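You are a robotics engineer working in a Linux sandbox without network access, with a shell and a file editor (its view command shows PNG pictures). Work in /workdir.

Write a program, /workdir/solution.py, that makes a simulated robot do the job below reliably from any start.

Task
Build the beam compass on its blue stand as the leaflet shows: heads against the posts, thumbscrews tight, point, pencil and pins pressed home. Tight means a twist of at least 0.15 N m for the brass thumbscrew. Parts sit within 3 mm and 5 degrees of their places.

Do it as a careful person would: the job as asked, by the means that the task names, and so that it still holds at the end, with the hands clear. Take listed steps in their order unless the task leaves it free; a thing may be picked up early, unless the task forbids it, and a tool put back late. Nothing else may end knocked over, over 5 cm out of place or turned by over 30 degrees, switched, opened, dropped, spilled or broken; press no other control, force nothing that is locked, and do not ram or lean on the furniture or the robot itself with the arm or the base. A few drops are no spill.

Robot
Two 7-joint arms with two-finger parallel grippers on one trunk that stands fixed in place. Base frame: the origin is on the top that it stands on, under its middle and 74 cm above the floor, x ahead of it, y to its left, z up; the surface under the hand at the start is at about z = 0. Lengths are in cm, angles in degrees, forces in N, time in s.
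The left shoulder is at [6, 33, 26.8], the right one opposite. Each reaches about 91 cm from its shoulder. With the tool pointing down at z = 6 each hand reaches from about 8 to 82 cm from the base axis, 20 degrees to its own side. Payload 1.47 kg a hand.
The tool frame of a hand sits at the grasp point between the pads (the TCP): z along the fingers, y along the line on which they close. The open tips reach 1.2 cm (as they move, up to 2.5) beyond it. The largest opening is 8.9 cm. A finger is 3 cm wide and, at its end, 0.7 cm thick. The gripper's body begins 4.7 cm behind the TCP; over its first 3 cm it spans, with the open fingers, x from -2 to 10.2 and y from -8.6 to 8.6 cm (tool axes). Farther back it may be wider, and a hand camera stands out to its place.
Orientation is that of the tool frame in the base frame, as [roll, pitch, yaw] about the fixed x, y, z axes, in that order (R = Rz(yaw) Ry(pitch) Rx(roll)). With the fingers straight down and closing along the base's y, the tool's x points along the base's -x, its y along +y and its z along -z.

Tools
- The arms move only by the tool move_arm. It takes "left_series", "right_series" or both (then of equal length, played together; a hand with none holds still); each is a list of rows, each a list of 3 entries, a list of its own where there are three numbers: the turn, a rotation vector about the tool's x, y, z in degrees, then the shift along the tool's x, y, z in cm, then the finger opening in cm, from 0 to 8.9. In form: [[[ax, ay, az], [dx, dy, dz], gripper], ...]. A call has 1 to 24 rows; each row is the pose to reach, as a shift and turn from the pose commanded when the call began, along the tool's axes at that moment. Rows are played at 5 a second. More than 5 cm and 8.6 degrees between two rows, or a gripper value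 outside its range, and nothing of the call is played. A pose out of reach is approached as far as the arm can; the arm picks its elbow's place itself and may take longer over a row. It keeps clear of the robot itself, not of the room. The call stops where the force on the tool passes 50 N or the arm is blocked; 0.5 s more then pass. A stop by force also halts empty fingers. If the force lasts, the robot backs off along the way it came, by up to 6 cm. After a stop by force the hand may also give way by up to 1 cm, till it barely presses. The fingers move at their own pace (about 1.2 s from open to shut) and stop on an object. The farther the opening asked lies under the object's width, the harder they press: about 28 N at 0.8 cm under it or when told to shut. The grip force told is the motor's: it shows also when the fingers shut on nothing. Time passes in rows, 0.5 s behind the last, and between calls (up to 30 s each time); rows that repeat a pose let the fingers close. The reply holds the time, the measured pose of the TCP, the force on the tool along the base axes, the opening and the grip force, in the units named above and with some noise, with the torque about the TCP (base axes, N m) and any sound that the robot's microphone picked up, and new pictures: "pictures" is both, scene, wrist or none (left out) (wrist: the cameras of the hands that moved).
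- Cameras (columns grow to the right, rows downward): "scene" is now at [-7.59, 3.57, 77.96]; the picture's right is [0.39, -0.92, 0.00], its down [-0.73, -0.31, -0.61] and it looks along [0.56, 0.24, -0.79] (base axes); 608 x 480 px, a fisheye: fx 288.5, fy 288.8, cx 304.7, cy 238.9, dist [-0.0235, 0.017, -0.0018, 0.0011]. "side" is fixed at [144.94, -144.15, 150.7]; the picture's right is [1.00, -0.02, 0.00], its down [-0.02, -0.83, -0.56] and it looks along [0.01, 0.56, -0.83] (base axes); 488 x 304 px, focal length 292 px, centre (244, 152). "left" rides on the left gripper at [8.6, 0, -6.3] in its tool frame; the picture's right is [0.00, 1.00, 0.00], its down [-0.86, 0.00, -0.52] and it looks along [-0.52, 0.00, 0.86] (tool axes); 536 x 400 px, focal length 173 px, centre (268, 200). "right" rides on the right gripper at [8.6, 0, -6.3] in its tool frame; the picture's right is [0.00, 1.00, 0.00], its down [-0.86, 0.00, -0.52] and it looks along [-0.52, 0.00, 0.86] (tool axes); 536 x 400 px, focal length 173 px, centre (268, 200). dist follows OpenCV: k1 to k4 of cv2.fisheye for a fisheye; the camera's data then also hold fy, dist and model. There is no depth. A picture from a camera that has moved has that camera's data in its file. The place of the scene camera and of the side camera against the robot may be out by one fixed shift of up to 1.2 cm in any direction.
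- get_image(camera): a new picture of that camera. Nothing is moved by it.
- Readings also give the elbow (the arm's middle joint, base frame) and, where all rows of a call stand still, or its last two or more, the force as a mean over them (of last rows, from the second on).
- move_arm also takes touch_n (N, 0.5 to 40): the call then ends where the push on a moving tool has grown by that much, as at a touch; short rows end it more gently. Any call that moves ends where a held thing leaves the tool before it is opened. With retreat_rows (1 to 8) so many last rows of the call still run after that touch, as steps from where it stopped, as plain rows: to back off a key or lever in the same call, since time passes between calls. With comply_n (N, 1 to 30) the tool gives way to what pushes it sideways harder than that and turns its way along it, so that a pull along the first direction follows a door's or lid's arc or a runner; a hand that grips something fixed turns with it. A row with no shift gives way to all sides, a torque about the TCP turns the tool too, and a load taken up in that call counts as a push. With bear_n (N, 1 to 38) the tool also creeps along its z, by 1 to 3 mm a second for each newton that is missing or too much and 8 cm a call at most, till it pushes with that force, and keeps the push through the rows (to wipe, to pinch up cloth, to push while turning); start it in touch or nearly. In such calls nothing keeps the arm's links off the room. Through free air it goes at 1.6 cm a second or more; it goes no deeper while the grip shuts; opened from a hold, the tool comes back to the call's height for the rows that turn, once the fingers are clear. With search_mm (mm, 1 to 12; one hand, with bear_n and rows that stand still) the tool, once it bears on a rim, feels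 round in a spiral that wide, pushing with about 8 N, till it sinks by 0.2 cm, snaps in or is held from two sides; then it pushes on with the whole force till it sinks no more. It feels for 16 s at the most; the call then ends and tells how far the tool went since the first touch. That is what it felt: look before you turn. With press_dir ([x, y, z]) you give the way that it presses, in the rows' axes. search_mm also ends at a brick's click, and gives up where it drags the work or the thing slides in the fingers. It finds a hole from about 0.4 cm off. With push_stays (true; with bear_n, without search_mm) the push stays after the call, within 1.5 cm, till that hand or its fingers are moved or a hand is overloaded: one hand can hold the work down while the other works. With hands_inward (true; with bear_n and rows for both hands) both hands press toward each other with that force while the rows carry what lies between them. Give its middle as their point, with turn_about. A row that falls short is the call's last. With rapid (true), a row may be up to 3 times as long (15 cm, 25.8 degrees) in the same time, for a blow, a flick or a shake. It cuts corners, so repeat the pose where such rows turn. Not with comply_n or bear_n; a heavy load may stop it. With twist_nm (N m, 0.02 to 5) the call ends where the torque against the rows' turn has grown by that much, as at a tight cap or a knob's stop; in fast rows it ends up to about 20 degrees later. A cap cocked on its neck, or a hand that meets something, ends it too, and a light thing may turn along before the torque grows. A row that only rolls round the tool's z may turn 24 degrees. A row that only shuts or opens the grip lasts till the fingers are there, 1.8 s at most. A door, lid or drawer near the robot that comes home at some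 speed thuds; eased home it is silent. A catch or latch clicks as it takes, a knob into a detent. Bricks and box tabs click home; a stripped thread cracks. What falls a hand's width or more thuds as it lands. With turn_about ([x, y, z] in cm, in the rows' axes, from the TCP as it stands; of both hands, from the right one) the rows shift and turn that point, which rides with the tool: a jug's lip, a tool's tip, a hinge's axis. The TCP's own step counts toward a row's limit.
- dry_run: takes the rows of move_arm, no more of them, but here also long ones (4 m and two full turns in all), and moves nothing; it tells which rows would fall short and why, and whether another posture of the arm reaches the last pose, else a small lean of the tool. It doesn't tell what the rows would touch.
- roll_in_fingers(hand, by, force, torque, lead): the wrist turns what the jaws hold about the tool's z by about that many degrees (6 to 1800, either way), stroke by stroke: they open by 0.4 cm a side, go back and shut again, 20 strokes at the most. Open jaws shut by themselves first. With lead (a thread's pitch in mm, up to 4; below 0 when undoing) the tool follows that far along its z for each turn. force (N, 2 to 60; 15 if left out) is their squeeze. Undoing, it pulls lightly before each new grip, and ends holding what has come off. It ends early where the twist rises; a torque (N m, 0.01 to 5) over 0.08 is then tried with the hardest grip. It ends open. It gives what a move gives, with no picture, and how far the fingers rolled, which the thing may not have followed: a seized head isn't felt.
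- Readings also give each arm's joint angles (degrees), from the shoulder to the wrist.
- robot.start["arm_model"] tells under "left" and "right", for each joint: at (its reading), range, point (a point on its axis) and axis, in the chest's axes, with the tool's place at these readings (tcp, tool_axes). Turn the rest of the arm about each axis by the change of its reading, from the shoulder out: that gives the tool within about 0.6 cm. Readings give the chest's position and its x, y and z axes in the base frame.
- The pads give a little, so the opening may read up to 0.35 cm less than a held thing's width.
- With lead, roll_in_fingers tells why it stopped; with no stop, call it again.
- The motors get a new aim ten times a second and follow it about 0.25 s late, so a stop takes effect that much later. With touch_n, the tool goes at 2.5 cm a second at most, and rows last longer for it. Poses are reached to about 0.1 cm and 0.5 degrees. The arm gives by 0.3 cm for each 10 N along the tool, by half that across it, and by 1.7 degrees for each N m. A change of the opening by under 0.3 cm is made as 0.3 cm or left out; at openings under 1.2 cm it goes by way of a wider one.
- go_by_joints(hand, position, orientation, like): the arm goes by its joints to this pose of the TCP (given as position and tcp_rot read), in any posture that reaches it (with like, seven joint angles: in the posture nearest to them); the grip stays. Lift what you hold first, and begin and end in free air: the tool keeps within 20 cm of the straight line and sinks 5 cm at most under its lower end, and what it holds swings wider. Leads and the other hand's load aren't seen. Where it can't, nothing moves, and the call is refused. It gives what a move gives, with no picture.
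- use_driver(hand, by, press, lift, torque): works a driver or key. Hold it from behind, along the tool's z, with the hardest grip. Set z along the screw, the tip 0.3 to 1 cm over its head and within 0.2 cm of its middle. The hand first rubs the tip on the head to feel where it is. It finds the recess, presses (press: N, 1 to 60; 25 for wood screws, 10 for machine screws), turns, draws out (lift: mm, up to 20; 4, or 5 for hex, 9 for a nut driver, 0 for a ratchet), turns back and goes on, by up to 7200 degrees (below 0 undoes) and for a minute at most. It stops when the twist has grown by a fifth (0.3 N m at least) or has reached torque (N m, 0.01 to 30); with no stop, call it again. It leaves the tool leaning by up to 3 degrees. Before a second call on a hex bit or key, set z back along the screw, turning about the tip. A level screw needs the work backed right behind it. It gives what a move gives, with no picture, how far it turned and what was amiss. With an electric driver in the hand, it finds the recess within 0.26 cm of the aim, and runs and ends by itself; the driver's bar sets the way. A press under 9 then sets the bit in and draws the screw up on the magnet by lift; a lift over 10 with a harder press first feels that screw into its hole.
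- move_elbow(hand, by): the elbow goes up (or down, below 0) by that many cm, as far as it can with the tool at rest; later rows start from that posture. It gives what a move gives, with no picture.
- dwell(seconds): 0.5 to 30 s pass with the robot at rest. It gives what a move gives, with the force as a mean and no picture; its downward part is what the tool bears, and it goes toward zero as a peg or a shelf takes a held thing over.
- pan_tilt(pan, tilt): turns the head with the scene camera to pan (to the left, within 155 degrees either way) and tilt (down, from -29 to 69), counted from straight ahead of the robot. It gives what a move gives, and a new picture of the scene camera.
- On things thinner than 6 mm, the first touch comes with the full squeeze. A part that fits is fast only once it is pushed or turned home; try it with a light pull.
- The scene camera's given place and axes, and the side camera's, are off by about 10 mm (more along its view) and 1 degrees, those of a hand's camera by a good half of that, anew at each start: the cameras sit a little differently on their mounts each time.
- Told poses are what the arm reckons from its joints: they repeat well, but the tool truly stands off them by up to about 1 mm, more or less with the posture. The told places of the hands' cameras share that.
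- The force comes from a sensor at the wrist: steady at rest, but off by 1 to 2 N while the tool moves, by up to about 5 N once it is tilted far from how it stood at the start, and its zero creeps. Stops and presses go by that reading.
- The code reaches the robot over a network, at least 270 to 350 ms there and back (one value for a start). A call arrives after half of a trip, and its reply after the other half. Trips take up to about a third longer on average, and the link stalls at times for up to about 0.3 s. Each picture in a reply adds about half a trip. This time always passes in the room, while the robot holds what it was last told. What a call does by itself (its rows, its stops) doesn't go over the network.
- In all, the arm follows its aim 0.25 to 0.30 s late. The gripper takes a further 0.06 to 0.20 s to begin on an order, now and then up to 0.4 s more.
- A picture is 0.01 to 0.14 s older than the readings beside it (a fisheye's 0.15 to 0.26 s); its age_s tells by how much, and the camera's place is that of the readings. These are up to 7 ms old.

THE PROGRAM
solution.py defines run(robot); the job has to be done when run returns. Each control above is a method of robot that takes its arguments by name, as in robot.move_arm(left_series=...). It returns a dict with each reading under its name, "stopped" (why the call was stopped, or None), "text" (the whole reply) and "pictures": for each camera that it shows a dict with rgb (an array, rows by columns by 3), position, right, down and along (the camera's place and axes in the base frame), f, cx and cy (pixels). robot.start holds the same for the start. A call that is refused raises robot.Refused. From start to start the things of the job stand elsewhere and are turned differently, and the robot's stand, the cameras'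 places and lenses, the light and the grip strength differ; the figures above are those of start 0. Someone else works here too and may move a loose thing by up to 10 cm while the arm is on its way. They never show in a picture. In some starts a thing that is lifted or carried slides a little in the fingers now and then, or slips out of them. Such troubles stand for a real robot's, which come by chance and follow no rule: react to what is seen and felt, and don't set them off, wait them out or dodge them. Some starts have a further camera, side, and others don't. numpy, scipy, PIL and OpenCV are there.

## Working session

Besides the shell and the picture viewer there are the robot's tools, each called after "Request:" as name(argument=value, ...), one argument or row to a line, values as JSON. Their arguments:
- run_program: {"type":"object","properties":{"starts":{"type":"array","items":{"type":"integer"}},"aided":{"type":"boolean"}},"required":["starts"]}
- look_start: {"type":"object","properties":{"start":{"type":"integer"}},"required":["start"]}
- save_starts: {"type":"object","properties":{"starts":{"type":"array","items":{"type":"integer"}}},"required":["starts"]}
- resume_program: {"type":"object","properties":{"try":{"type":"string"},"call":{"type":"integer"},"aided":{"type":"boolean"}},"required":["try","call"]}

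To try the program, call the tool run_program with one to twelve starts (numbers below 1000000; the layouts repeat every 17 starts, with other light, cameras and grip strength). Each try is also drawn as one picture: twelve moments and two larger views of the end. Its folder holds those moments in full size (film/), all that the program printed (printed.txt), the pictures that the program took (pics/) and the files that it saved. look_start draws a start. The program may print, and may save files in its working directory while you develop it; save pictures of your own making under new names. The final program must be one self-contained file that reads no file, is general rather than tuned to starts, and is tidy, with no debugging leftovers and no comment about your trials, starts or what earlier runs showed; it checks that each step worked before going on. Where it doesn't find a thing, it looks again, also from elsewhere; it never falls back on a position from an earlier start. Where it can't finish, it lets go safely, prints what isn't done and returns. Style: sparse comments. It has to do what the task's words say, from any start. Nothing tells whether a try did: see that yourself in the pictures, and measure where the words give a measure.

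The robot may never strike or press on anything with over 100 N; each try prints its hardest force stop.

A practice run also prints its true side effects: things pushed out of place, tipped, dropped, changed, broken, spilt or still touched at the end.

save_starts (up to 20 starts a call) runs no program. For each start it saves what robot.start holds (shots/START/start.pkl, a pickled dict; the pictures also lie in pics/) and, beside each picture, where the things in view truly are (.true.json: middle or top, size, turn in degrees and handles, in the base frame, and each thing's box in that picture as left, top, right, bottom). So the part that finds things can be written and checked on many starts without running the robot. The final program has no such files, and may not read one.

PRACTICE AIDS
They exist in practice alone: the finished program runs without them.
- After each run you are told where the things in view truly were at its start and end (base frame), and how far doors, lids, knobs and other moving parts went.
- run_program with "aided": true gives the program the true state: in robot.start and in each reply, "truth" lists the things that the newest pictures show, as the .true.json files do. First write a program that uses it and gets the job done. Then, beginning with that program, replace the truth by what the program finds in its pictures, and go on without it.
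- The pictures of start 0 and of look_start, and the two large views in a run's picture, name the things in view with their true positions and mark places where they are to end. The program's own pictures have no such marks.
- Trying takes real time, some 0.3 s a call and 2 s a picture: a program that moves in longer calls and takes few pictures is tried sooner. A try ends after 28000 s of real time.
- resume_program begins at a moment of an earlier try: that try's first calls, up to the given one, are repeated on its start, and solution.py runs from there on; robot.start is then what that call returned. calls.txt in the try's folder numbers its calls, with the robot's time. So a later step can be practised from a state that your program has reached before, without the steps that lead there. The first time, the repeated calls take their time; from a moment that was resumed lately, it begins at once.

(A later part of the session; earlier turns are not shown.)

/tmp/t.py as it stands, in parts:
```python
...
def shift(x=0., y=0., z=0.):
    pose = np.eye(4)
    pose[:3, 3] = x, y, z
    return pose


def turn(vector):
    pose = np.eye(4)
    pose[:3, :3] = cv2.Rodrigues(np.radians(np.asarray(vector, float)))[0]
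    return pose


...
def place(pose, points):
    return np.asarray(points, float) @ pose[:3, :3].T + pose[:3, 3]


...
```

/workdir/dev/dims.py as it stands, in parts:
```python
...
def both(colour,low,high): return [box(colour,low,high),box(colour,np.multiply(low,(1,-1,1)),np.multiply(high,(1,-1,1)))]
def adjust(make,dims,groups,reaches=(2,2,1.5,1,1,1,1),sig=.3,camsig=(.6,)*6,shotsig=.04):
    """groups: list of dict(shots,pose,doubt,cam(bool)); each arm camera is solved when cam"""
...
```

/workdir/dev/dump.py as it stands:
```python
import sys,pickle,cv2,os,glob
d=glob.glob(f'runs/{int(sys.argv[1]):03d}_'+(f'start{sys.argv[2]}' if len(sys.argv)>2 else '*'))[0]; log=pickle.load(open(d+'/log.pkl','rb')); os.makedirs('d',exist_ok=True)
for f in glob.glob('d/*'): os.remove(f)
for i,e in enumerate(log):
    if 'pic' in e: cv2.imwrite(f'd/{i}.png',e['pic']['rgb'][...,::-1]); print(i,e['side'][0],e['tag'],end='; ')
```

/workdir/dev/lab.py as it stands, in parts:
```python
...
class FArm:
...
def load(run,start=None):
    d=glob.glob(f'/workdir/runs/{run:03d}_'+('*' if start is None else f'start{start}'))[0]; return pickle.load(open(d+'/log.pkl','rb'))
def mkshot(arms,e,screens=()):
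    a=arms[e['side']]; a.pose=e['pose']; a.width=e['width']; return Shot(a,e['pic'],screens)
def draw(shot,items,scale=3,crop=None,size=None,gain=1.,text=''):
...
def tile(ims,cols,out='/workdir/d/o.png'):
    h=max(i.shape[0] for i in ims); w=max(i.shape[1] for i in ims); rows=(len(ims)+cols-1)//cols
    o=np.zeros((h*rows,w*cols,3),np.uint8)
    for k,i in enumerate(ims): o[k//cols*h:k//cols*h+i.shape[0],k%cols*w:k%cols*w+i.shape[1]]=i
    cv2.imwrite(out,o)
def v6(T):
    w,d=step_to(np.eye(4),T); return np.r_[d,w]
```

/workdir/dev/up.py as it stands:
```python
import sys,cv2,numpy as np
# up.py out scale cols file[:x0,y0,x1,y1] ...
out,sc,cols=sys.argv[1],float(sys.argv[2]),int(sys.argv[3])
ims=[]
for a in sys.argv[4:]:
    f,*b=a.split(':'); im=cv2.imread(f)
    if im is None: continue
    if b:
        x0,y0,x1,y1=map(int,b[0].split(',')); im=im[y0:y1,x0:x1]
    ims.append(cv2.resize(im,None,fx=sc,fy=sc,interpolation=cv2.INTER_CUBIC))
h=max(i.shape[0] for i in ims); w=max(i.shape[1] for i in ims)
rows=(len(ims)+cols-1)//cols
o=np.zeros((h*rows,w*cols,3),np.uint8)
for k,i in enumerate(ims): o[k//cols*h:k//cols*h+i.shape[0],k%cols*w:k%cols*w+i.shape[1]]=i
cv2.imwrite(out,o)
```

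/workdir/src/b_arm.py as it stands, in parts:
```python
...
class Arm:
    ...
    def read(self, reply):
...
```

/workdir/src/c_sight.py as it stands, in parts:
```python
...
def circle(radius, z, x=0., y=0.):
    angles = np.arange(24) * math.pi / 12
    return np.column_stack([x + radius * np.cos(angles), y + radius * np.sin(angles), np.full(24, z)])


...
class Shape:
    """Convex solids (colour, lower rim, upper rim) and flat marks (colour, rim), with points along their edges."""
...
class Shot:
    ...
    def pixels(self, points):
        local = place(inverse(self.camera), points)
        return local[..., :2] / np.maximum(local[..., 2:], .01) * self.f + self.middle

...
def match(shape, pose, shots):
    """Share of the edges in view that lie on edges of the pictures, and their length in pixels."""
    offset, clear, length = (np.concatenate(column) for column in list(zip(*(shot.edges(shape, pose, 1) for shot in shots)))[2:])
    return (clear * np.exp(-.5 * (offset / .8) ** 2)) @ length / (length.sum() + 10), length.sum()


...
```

View /workdir/d/o.png

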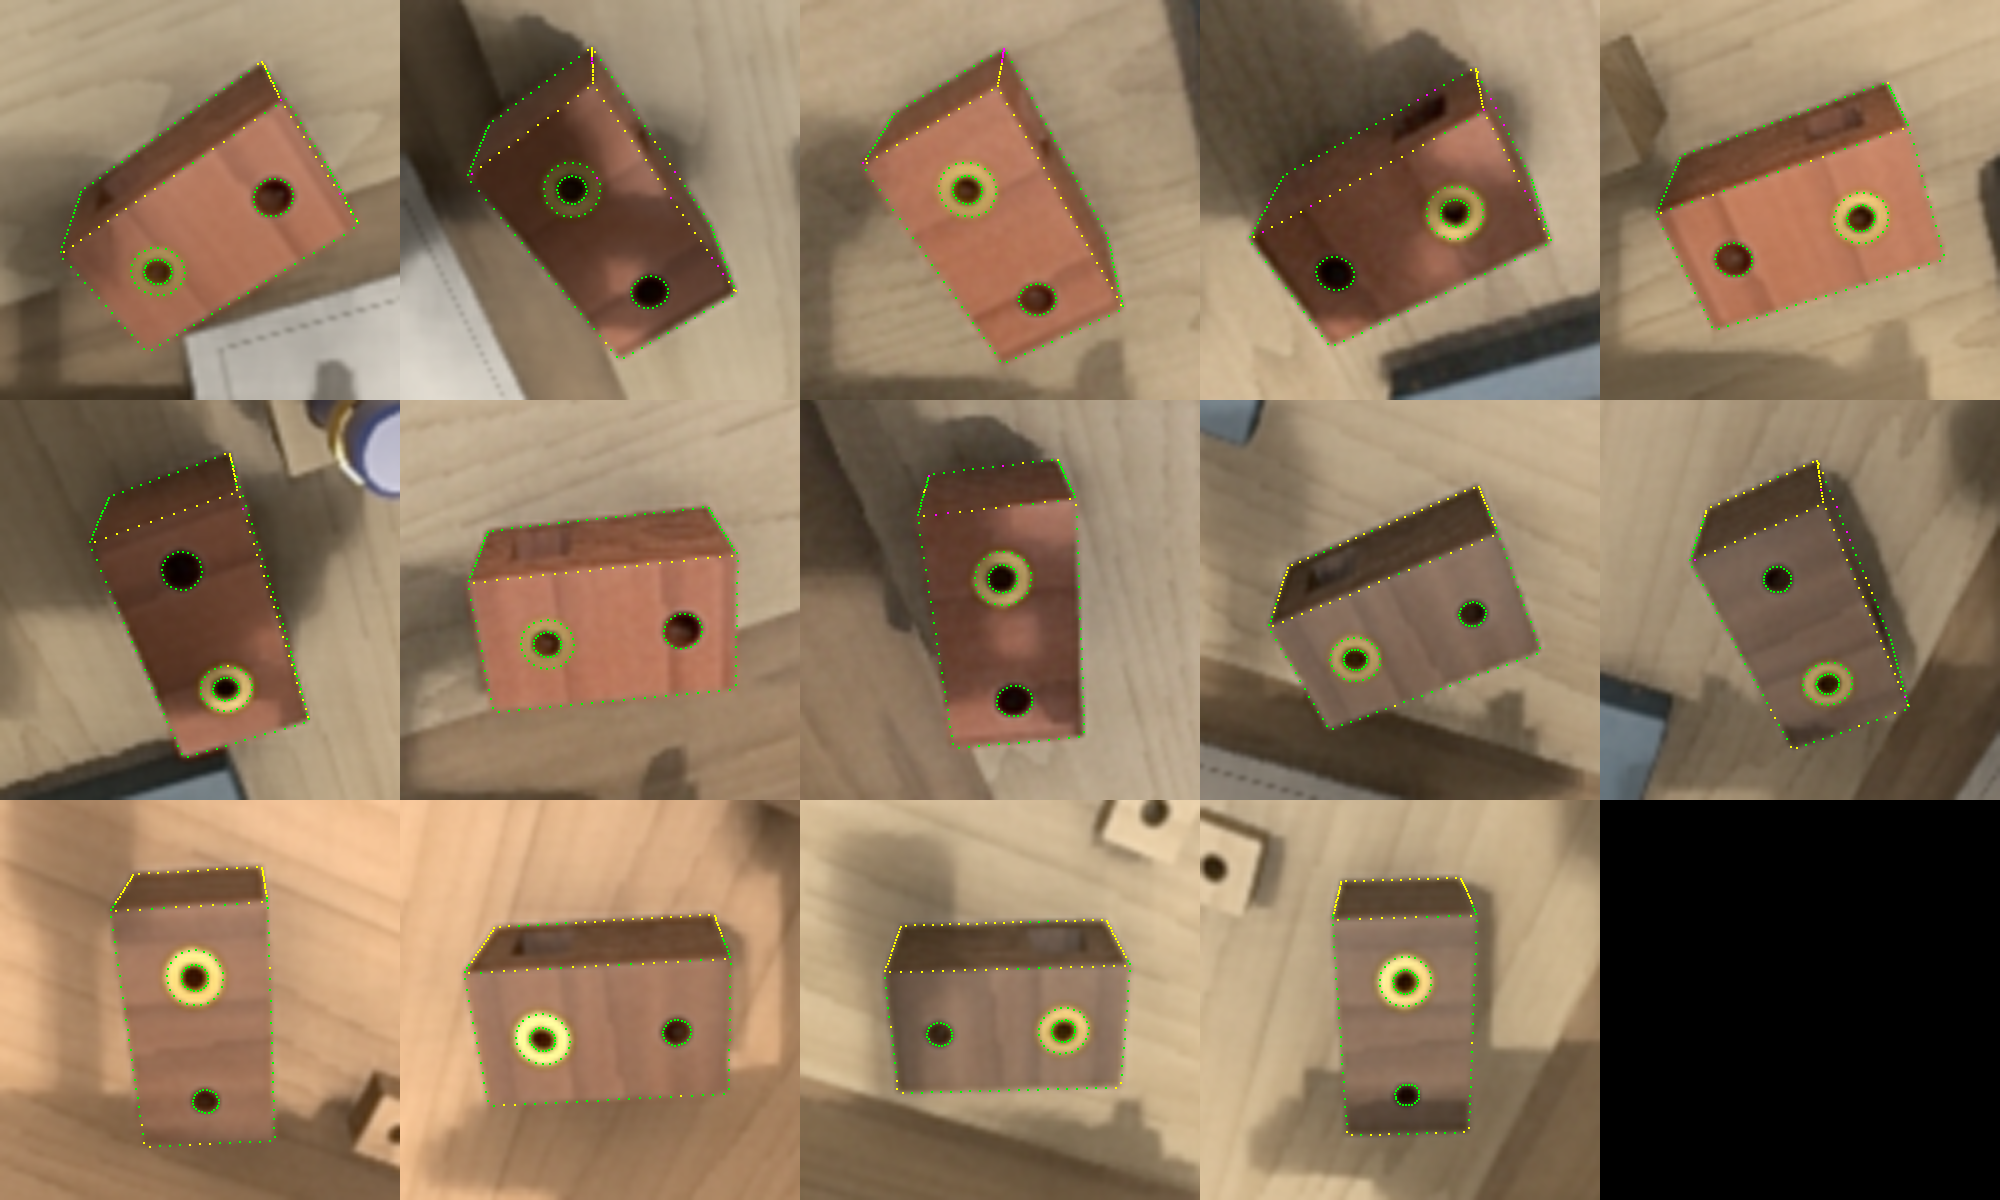

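```bash
cd /workdir && cat > dev/t_v.py <<'E'
exec(open('dev/lab.py').read())
CAL=pickle.load(open('dev/cal29.pkl','rb'))
ims=[]
for word in ('steel','pencil','thumbscrew','pin'):
  row=[]
  for s in (0,7,9,3):
    log=load(29,s); T=log.pop(); arms={k:FArm(k) for k in ('left','right')}
    for k in arms: arms[k].camera=CAL[s,k][0]
    for e in [e for e in log if word in e['tag']][:2]:
        sh=mkshot(arms,e); row.append(draw(sh,[],4,crop=sh.pixels(np.array(T[e['tag']]['centre'])+(0,0,1 if word in('steel','pencil') else 0)),size=(64,64),gain=1.3))
  ims+=row+[row[0]*0]*(8-len(row))
tile(ims,8)
for r in (22,23,24,25):
    try: print(r,[(i,e['tag']) for i,e in enumerate(load(r))])
    except Exception as e: print(r,e)
E
python3 dev/t_v.py; python3 dev/dump.py 23 >/dev/null; python3 dev/up.py d/o2.png 1.5 2 d/{0,1,2,3}.png;  python3 dev/t_v.py >/dev/null
```

```text
22 [(0, 'near'), (1, 'around'), (2, 'held'), (3, 'lifted'), (4, 'above'), (5, 'in'), (6, 'b'), (7, 'b'), (8, 'b'), (9, 'b'), (10, 'b'), (11, 'b'), (12, 'b'), (13, 'up')]
23 [(0, 'b'), (1, 'b'), (2, 'b'), (3, 'b'), (4, 'b'), (5, 'b'), (6, 'b')]
24 [(0, 'above'), (1, 'b'), (2, 'b'), (3, 'b'), (4, 'b'), (5, 'b'), (6, 'b'), (7, 'b'), (8, 'up')]
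25 [(0, 'above'), (1, 'b'), (2, 'b'), (3, 'b'), (4, 'b'), (5, 'b'), (6, 'up'), (7, 'near'), (8, 'around'), (9, 'held'), (10, 'lifted'), (11, 'above'), (12, 'over'), (13, 'in'), (14, 'let'), (15, 'back')]
```

View /workdir/d/o.png

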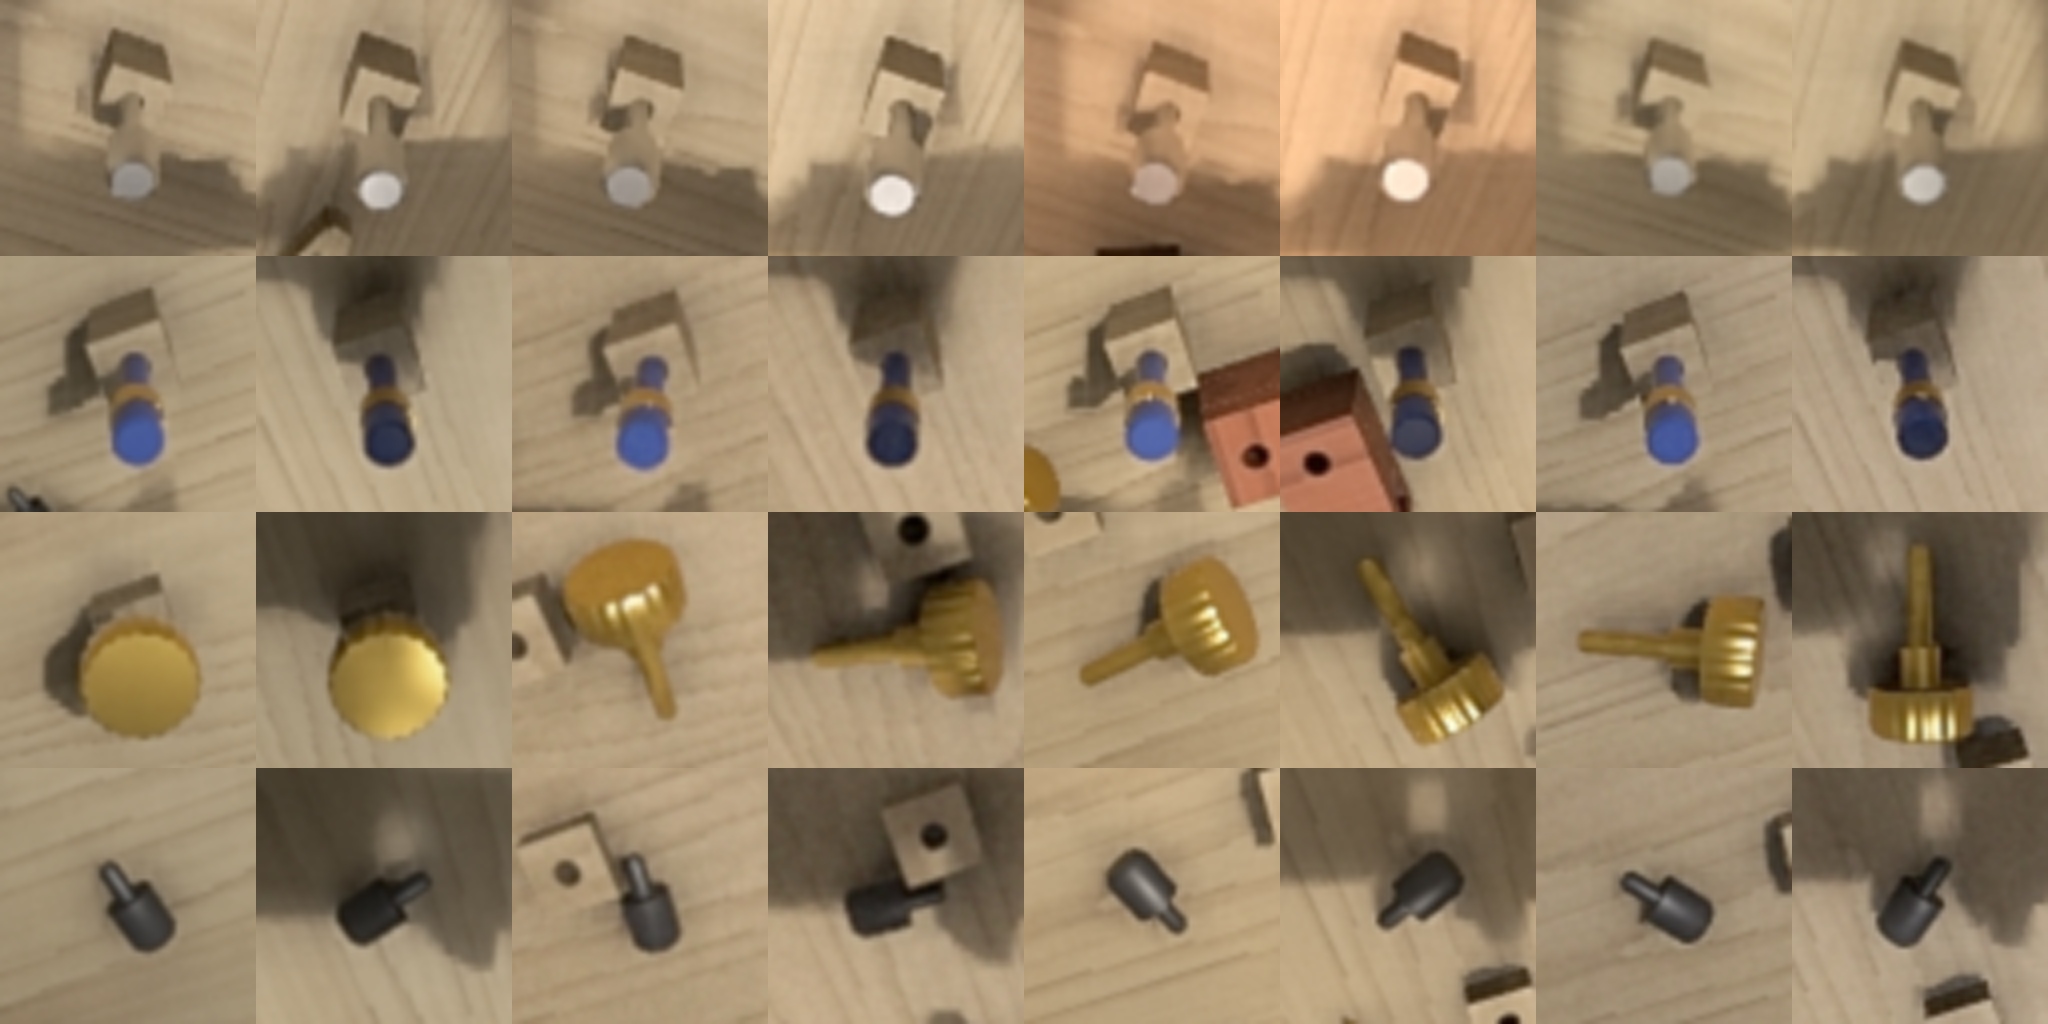

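View /workdir/d/o2.png

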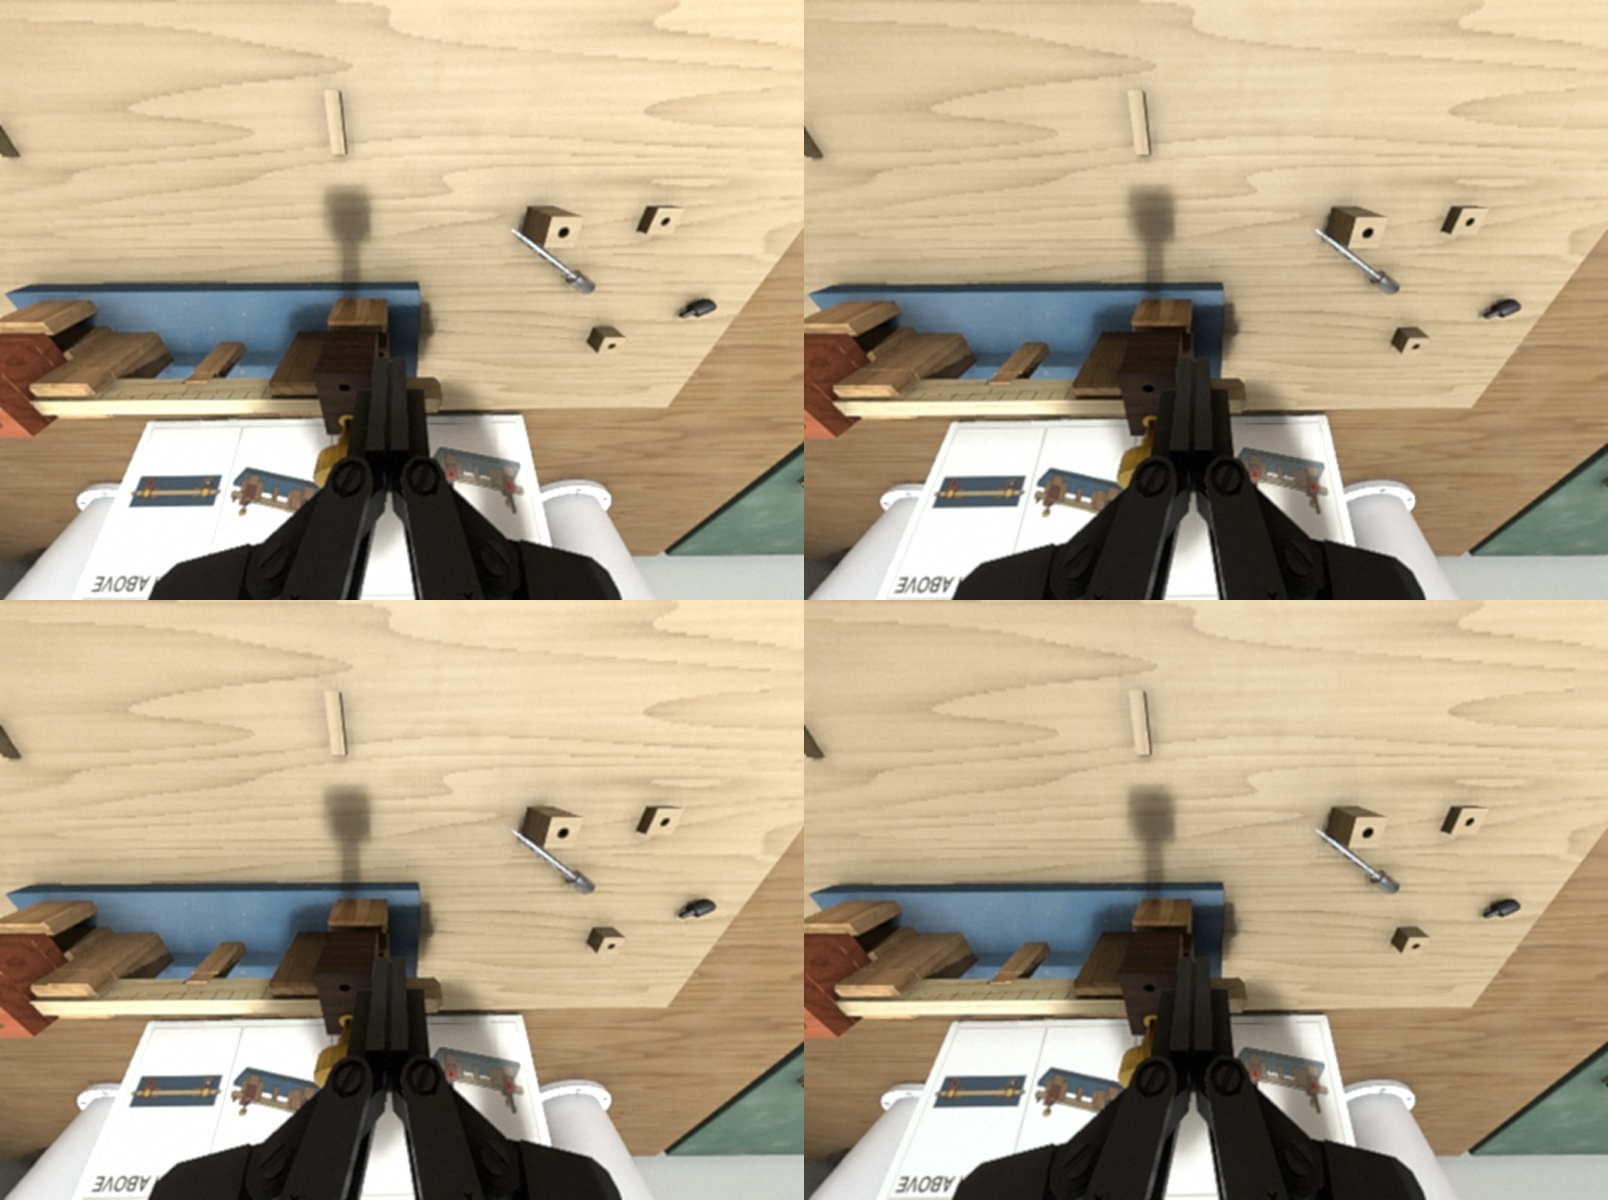

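```bash
cd /workdir && cat > dev/t_dims.py <<'E'
exec(open('dev/dims.py').read())
def make(pb,px0,px1,py,pz,kx,ky,kz,cx0,cx1,y0,y1,fz,tz,rx0,rx1,ry0,ry1,rz,sx0,sx1,sy0,sy1,sz):
    return Shape([box('blue',(px0,-py,pb),(px1,py,pz)),box('wood',(-kx,-ky,pz),(kx,ky,kz)),*both('wood',(-cx1,y0,pz),(cx1,y1,fz)),*both('wood',(cx0,y0,fz),(cx1,y1,tz)),*both('wood',(-cx1,y0,fz),(-cx0,y1,tz)),*both('wood',(rx0,ry0,pz),(rx1,ry1,rz)),*both('wood',(sx0,sy0,pz),(sx1,sy1,sz))],step=.37)
dims=dict(pb=1,px0=-4,px1=5,py=15,pz=2.6,kx=.48,ky=.85,kz=6.9,cx0=.65,cx1=1.5,y0=5.5,y1=8.9,fz=6.6,tz=8.,rx0=-1.4,rx1=2.1,ry0=9.0,ry1=12.6,rz=5.6,sx0=3.5,sx1=4.4,sy0=9.,sy1=12.6,sz=5.6)
G=[]; ST=make(**dims)
for s in (0,7,9,3):
    log=load(29,s); T=log.pop(); yc=T['compass stand']['centre'][1]; arms={k:FArm(k) for k in ('left','right')}
    for side in arms:
        shots=[mkshot(arms,e) for e in log if e['side']==side and e['tag'].startswith(('cal','survey','beam'))]
        pose=shift(39,yc,0)
        for rs in ((12,10,8,6,4),(3,2,1.5,1,1,1)): pose=fit(ST,pose,shots,(2,2,.1,.05,.05,2),rs,camera=(1,1,1,1,1,1))
        G.append(dict(shots=shots,pose=pose,pose0=shift(39,yc,0),doubt=(2,2,.06,.1,.1,2),cam=True))
sh=adjust(make,dims,G,(3,3,2,2,1.5,1,1,1,1))
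for g in G: print(v6(g['pose']),v6(g['shots'][0].arm.camera),np.array([match(sh,g['pose'],[x])[0] for x in g['shots']]),g['x'][12:].reshape(-1,3).std(0))
pickle.dump({(s,side):(G[2*i+j]['shots'][0].arm.camera,G[2*i+j]['pose']) for i,s in enumerate((0,7,9,3)) for j,side in enumerate(('left','right'))},open('dev/cal29.pkl','wb'))
E
python3 dev/t_dims.py; cat > dev/t_dims3.py <<'E'
exec(open('dev/dims.py').read())
CAL=pickle.load(open('dev/cal29.pkl','rb'))
def data(s):
    log=load(29,s); T=log.pop(); arms={k:FArm(k) for k in ('left','right')}
    for k in arms: arms[k].camera=CAL[s,k][0]
    return log,T,arms
D={s:data(s) for s in (0,7,9,3)}
def go(word,make,dims,L,tilts,doubt,size=64,extra=()):
    G=[]; sh=make(**dims); ims=[]
    for s,(log,T,arms) in D.items():
        for n,t in T.items():
            if word not in n: continue
            es=[e for e in log if e['tag']==n]
            if not es: continue
            es+=[e for e in log if e['side']==es[0]['side'] and e['tag'].startswith(extra)]
            shots=[mkshot(arms,e) for e in es]
            c=[]
            for yaw in range(0,360,30) if t['tilt']>5 else [0]:
                p0=shift(*t['centre'])@turn(Z*yaw)@turn(Y*(t['tilt'] if t['tilt']>5 else 0))@shift(z=-L/2); p=fit(sh,p0,shots,(.5,.5,.1,1,1,20 if t['tilt']>5 else .01)); c.append((match(sh,p,shots)[0],p))
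            c.sort(key=lambda c:-c[0]); p=c[0][1]; print(s,n,np.array([x[0] for x in c[:4]]),place(p,(0,0,L/2))-t['centre'])
            G.append(dict(shots=shots,pose=p,doubt=doubt,cam=False))
    sh=adjust(make,dims,G)
    for g in G[:4]: ims+=[draw(x,[(sh,g['pose'])],4,size=(size,size),gain=1.3) for x in (g['shots'][0],g['shots'][-1])]
    return ims+[ims[0]*0]*(8-len(ims))
ims=go('thumbscrew',lambda z0,r0,z1,r1,z2,r2,z3: Shape([rod('brass',r0,z0,z1),rod('brass',r1,z1,z2),rod('brass',r2,z2,z3)],step=.13),dict(z0=0,r0=.25,z1=2,r1=.4,z2=3,r2=1.2,z3=4.2),4.2,0,(.1,.1,.1,1,1,3))
ims+=go('pin',lambda z0,r0,z1,r1,z2,r2,z3: Shape([rod('black',r0,z0,z1),rod('black',r1,z1,z2),rod('black',r2,z2,z3,r1)],step=.13),dict(z0=0,r0=.25,z1=.8,r1=.6,z2=2,r2=.45,z3=2.2),2.2,0,(.1,.1,.1,1,1,3))
ims+=go('pencil',lambda r0,z1,r1,z2,r2,z3: Shape([rod('pencil',r0,3.4,z1),rod('brass',r1,z1,z2),rod('pencil',r2,z2,z3)],step=.13),dict(r0=.35,z1=5.5,r1=.6,z2=6.6,r2=.55,z3=8),8,0,(.1,.1,.01,1,1,.01),extra=('cal0','black','beam','brass'))
ims+=go('steel',lambda r0,z1,r1,z3: Shape([rod('steel',r0,3.4,z1),rod('steel',r1,z1,z3)],step=.13),dict(r0=.25,z1=6.2,r1=.6,z3=8),8,0,(.1,.1,.01,1,1,.01),extra=('cal0','black','beam','brass'))
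tile(ims,8)
E
python3 dev/t_dims3.py
```

```text
pb=1.293±0.029  px0=-4.002±0.005  px1=5.007±0.005  py=14.993±0.011  pz=2.634±0.027  kx=0.487±0.004  ky=0.865±0.006  kz=6.921±0.030  cx0=0.631±0.004  cx1=1.492±0.002  y0=5.498±0.005  y1=8.950±0.008  fz=6.641±0.028  tz=8.013±0.027  rx0=-1.402±0.005  rx1=2.099±0.004  ry0=8.951±0.011  ry1=12.598±0.010  rz=5.632±0.027  sx0=3.513±0.005  sx1=4.376±0.006  sy0=8.943±0.008  sy1=12.604±0.012  sz=5.590±0.028
[38.91  4.98 -0.    0.01  0.   -0.08] [-0.53 -0.04  0.31 -0.   -0.17 -0.31] [0.51 0.53 0.5  0.52 0.49 0.48 0.4  0.4 ] [0.01 0.01 0.01]
[39.16  5.15 -0.02  0.01 -0.02 -0.07] [-0.41 -0.72 -1.01 -0.27  0.17  0.36] [0.5  0.54 0.47 0.54 0.53 0.47 0.42 0.38] [0.01 0.01 0.01]
[38.91 -0.03  0.01 -0.02  0.08 -0.01] [ 0.65 -0.21  0.4  -0.35  0.   -0.4 ] [0.47 0.49 0.46 0.48 0.52 0.45 0.43 0.35] [0.01 0.01 0.01]
[39.01  0.04  0.01 -0.06  0.02  0.02] [ 0.58 -0.21 -0.05  0.54  0.02 -0.34] [0.52 0.52 0.5  0.56 0.51 0.5  0.39 0.36] [0.01 0.   0.  ]
[39.07  5.05  0.   -0.03  0.02 -0.06] [-0.23 -0.05 -0.09 -0.5   0.31 -0.08] [0.52 0.53 0.51 0.55 0.51 0.48 0.42 0.43] [0.01 0.01 0.01]
[39.03  4.84  0.02  0.01  0.04 -0.06] [ 0.73  0.47 -0.16 -0.44  0.24 -0.88] [0.5  0.46 0.5  0.52 0.47 0.46 0.35 0.32] [0.01 0.01 0.  ]
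[38.93  0.08 -0.    0.04  0.02 -0.05] [-0.6   0.12 -0.08 -0.57 -0.54  0.1 ] [0.51 0.49 0.51 0.54 0.53 0.49 0.42 0.4 ] [0.01 0.01 0.01]
[39.11 -0.03  0.    0.04  0.05 -0.06] [-0.41  0.27 -1.41 -0.17  0.04  0.49] [0.47 0.49 0.48 0.51 0.5  0.46 0.45 0.34] [0.01 0.01 0.  ]
0 brass thumbscrewR [0.53 0.53 0.21 0.18] [ 0.11  0.01 -0.  ]
0 brass thumbscrewL [0.5] [-0.1  -0.09 -0.04]
7 brass thumbscrewR [0.5  0.5  0.16 0.15] [-0.06  0.12  0.08]
7 brass thumbscrewL [0.43 0.43 0.16 0.15] [-0.15 -0.01  0.04]
9 brass thumbscrewR [0.51 0.51 0.17 0.16] [ 0.03 -0.21  0.06]
9 brass thumbscrewL [0.5  0.49 0.17 0.16] [0.04 0.07 0.04]
3 brass thumbscrewR [0.46 0.46 0.17 0.16] [ 0.06 -0.03  0.07]
3 brass thumbscrewL [0.54 0.54 0.21 0.18] [-0.04  0.09  0.04]
z0=0.060±0.043  r0=0.276±0.006  z1=2.054±0.053  r1=0.444±0.009  z2=3.145±0.039  r2=1.200±0.006  z3=4.175±0.038
0 black stop pinR [0.41 0.34 0.33 0.21] [ 0.14  0.03 -0.01]
0 black stop pinL [0.31 0.3  0.17 0.16] [-0.06 -0.02  0.02]
7 black stop pinR [0.33 0.27 0.17 0.17] [ 0.04  0.1  -0.05]
7 black stop pinL [0.26 0.17 0.16 0.15] [-0.1  -0.02  0.01]
9 black stop pinR [0.25 0.25 0.16 0.16] [ 0.12 -0.14  0.  ]
9 black stop pinL [0.28 0.19 0.17 0.17] [0.16 0.12 0.03]
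3 black stop pinR [0.31 0.31 0.19 0.18] [ 0.06 -0.01 -0.02]
3 black stop pinL [0.37 0.24 0.22 0.19] [-0.05  0.09 -0.01]
z0=0.015±0.042  r0=0.251±0.009  z1=0.867±0.039  r1=0.577±0.008  z2=2.013±0.040  r2=0.391±0.067  z3=2.175±0.047
0 blue pencil stub [0.34] [-0.12 -0.04 -0.05]
7 blue pencil stub [0.36] [-0.15 -0.02 -0.06]
9 blue pencil stub [0.34] [ 0.03  0.06 -0.09]
3 blue pencil stub [0.36] [-0.09  0.06 -0.05]
r0=0.359±0.006  z1=5.450±0.035  r1=0.587±0.005  z2=6.659±0.031  r2=0.539±0.003  z3=7.991±0.013
0 steel centre point [0.24] [ 0.17  0.07 -0.11]
7 steel centre point [0.24] [ 0.01  0.15 -0.09]
9 steel centre point [0.23] [ 0.02 -0.16 -0.12]
3 steel centre point [0.23] [ 0.07  0.03 -0.15]
r0=0.281±0.008  z1=6.288±0.027  r1=0.578±0.006  z3=7.988±0.018
```

View /workdir/d/o.png

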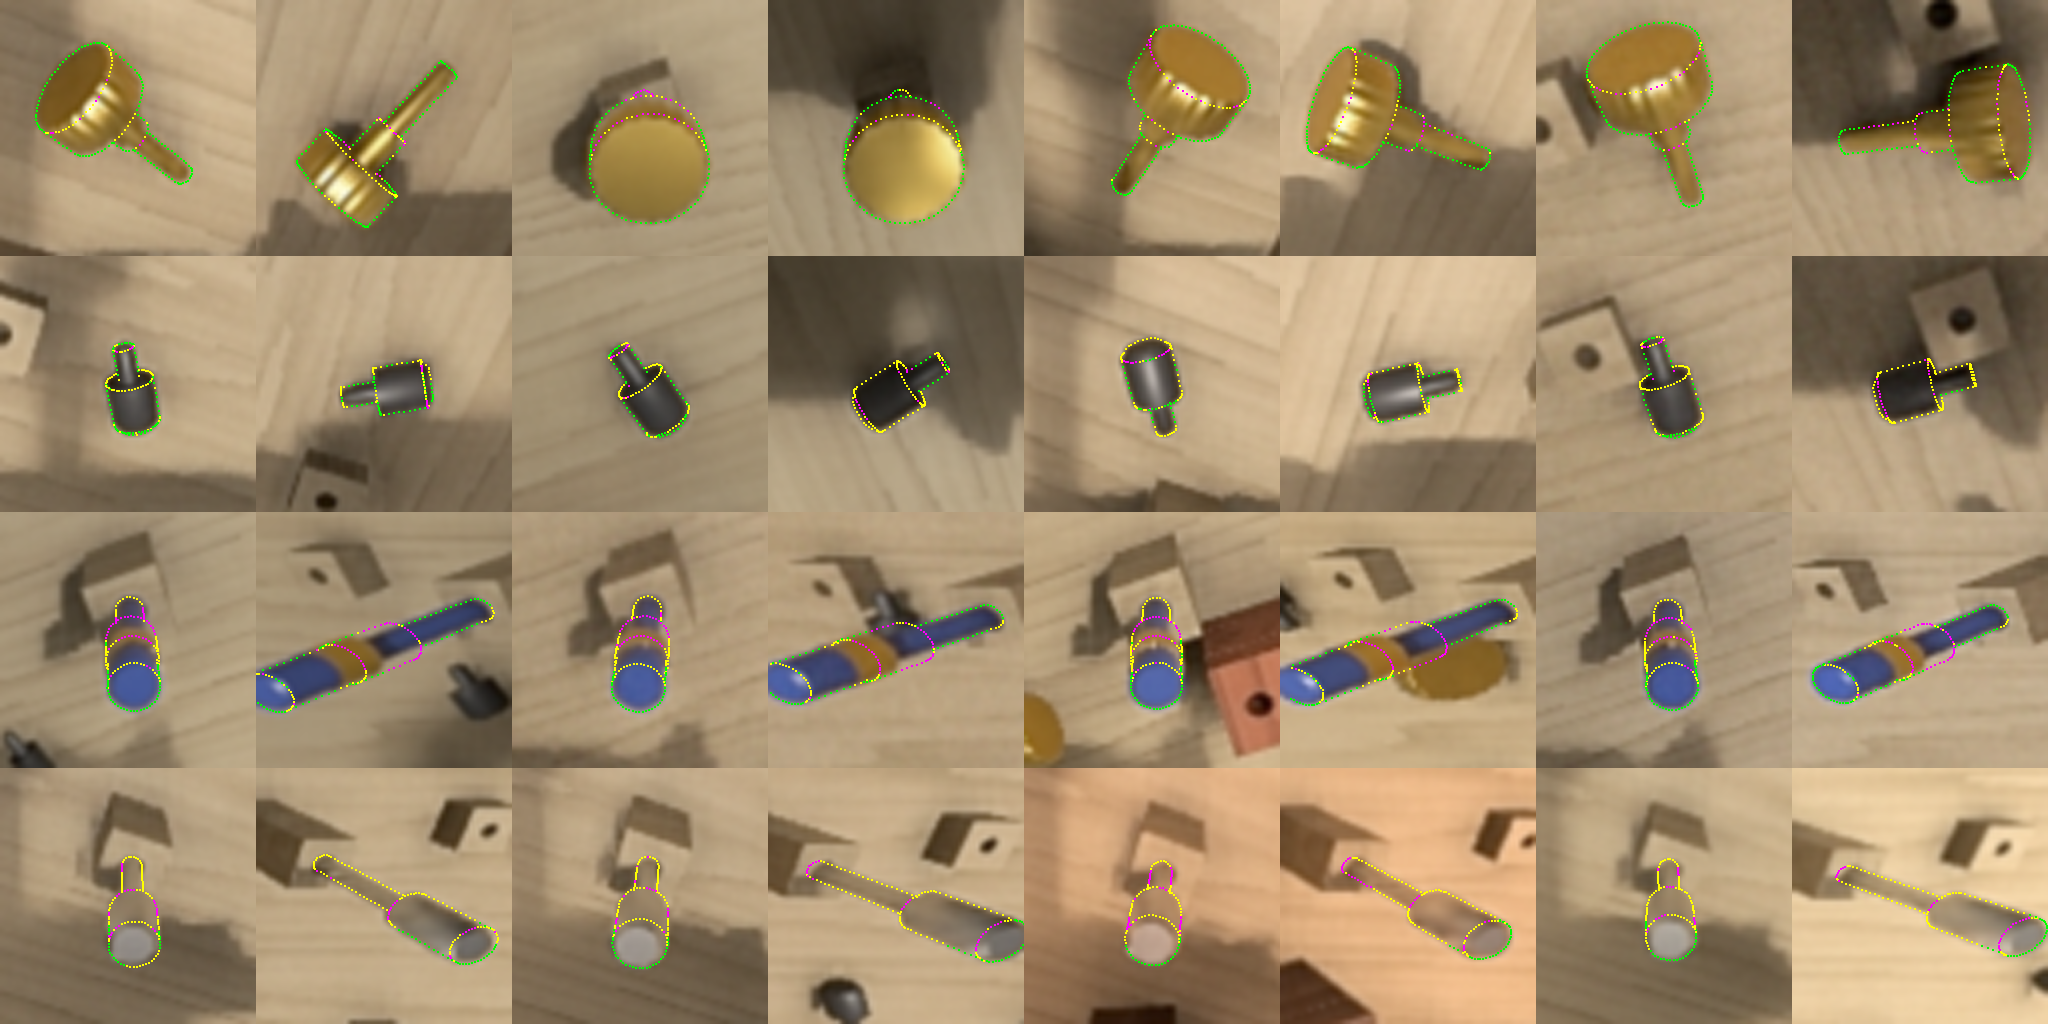

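```bash
cd /workdir && cat > dev/t_dims4.py <<'E'
exec(open('dev/t_dims3.py').read().split('def go')[0])
def beam(L,e,w,h,we,z0,z1,u,r):
    sq=lambda y,w,a,b: np.array([(-w,y,a),(w,y,a),(w,y,b),(-w,y,b)])
    return Shape([box('beam',(-w,-e,0),(w,e,h))]+[('beam',sq(k*e,w,0,h),sq(k*L,we,z0,z1)) for k in (-1,1)],[('hole',circle(r,h+.001,0,k*u)) for k in (-1,1)],step=.29)
dims=dict(L=16.2,e=15.7,w=.6,h=1.8,we=.4,z0=.2,z1=1.6,u=14.8,r=.27); sh=beam(**dims); G=[]; GB=[]
def board(x0,x1,y,ax,ay,aw,az,bx,bw,bz,cy,cw,cz,rx0,rx1,ry,rw,rz,r):
    return Shape([box('beam',(x0,-y,0),(x1,y,.9)),*both('beam',(ax-aw,ay-aw,.9),(ax+aw,ay+aw,az)),*both('beam',(bx-bw,ay-bw,.9),(bx+bw,ay+bw,bz)),*both('beam',(bx-cw,cy-cw,.9),(bx+cw,cy+cw,cz)),*both('beam',(rx0,ry-rw,.9),(rx1,ry+rw,rz))],[('hole',circle(r,z+.001,x,k*ay)) for k in (-1,1) for x,z in ((ax,az),(bx,bz))],step=.29)
bd=dict(x0=-10.5,x1=21.5,y=42,ax=-.5,ay=31,aw=.8,az=2.7,bx=9.5,bw=.8,bz=1.9,cy=23,cw=.9,cz=4.3,rx0=13.5,rx1=16.5,ry=8,rw=.3,rz=1.8,r=.3)
for s,(log,T,arms) in D.items():
    t=T['compass beam']
    for side in arms:
        shots=[mkshot(arms,e) for e in log if e['side']==side and e['tag'].startswith(('cal','beam','black','blue','steel'))]
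        p0=shift(*t['centre'])@turn(Z*(t['yaw']-90))@shift(z=-.9); p=fit(sh,p0,shots,(.3,.3,.3,3,.5,1),(6,4,3,2,1,1)); print(s,side,place(p,(0,0,.9))-t['centre'],match(sh,p,shots))
        G.append(dict(shots=shots,pose=p,doubt=(.1,.1,.05,1,1,1),cam=False))
        GB.append(dict(shots=[mkshot(arms,e) for e in log if e['side']==side],pose=CAL[s,side][1],doubt=(.03,.03,.03,.1,.1,.1),cam=False))
sh=adjust(beam,dims,G); B=adjust(board,bd,GB,(4,3,2,2,1,1,1))
g=G[-2]; ims=[draw(x,[(sh,g['pose']),(B,GB[-2]['pose'])],3,crop=x.pixels(place(g['pose'],(0,-12,1))),size=(300,200)) for x in (g['shots'][k] for k in (0,1,5,-1))]
tile(ims,2)
E
python3 dev/t_dims4.py
```

```text
0 left [0. 0. 0.] (np.float64(0.0), np.float64(0.0))
0 right [0. 0. 0.] (np.float64(0.0), np.float64(0.0))
7 left [0. 0. 0.] (np.float64(0.0), np.float64(0.0))
7 right [0. 0. 0.] (np.float64(0.0), np.float64(0.0))
9 left [0. 0. 0.] (np.float64(0.0), np.float64(0.0))
9 right [0. 0. 0.] (np.float64(0.0), np.float64(0.0))
3 left [0. 0. 0.] (np.float64(0.0), np.float64(0.0))
3 right [0. 0. 0.] (np.float64(0.0), np.float64(0.0))Traceback (most recent call last):
  File "/workdir/dev/t_dims4.py", line 16, in <module>
    sh=adjust(beam,dims,G); B=adjust(board,bd,GB,(4,3,2,2,1,1,1))
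  File "<string>", line 26, in adjust
    return _nx.concatenate(arrs, 0, dtype=dtype, casting=casting)
           ~~~~~~~~~~~~~~~^^^^^^^^^^^^^^^^^^^^^^^^^^^^^^^^^^^^^^^
ValueError: need at least one array to concatenate
```

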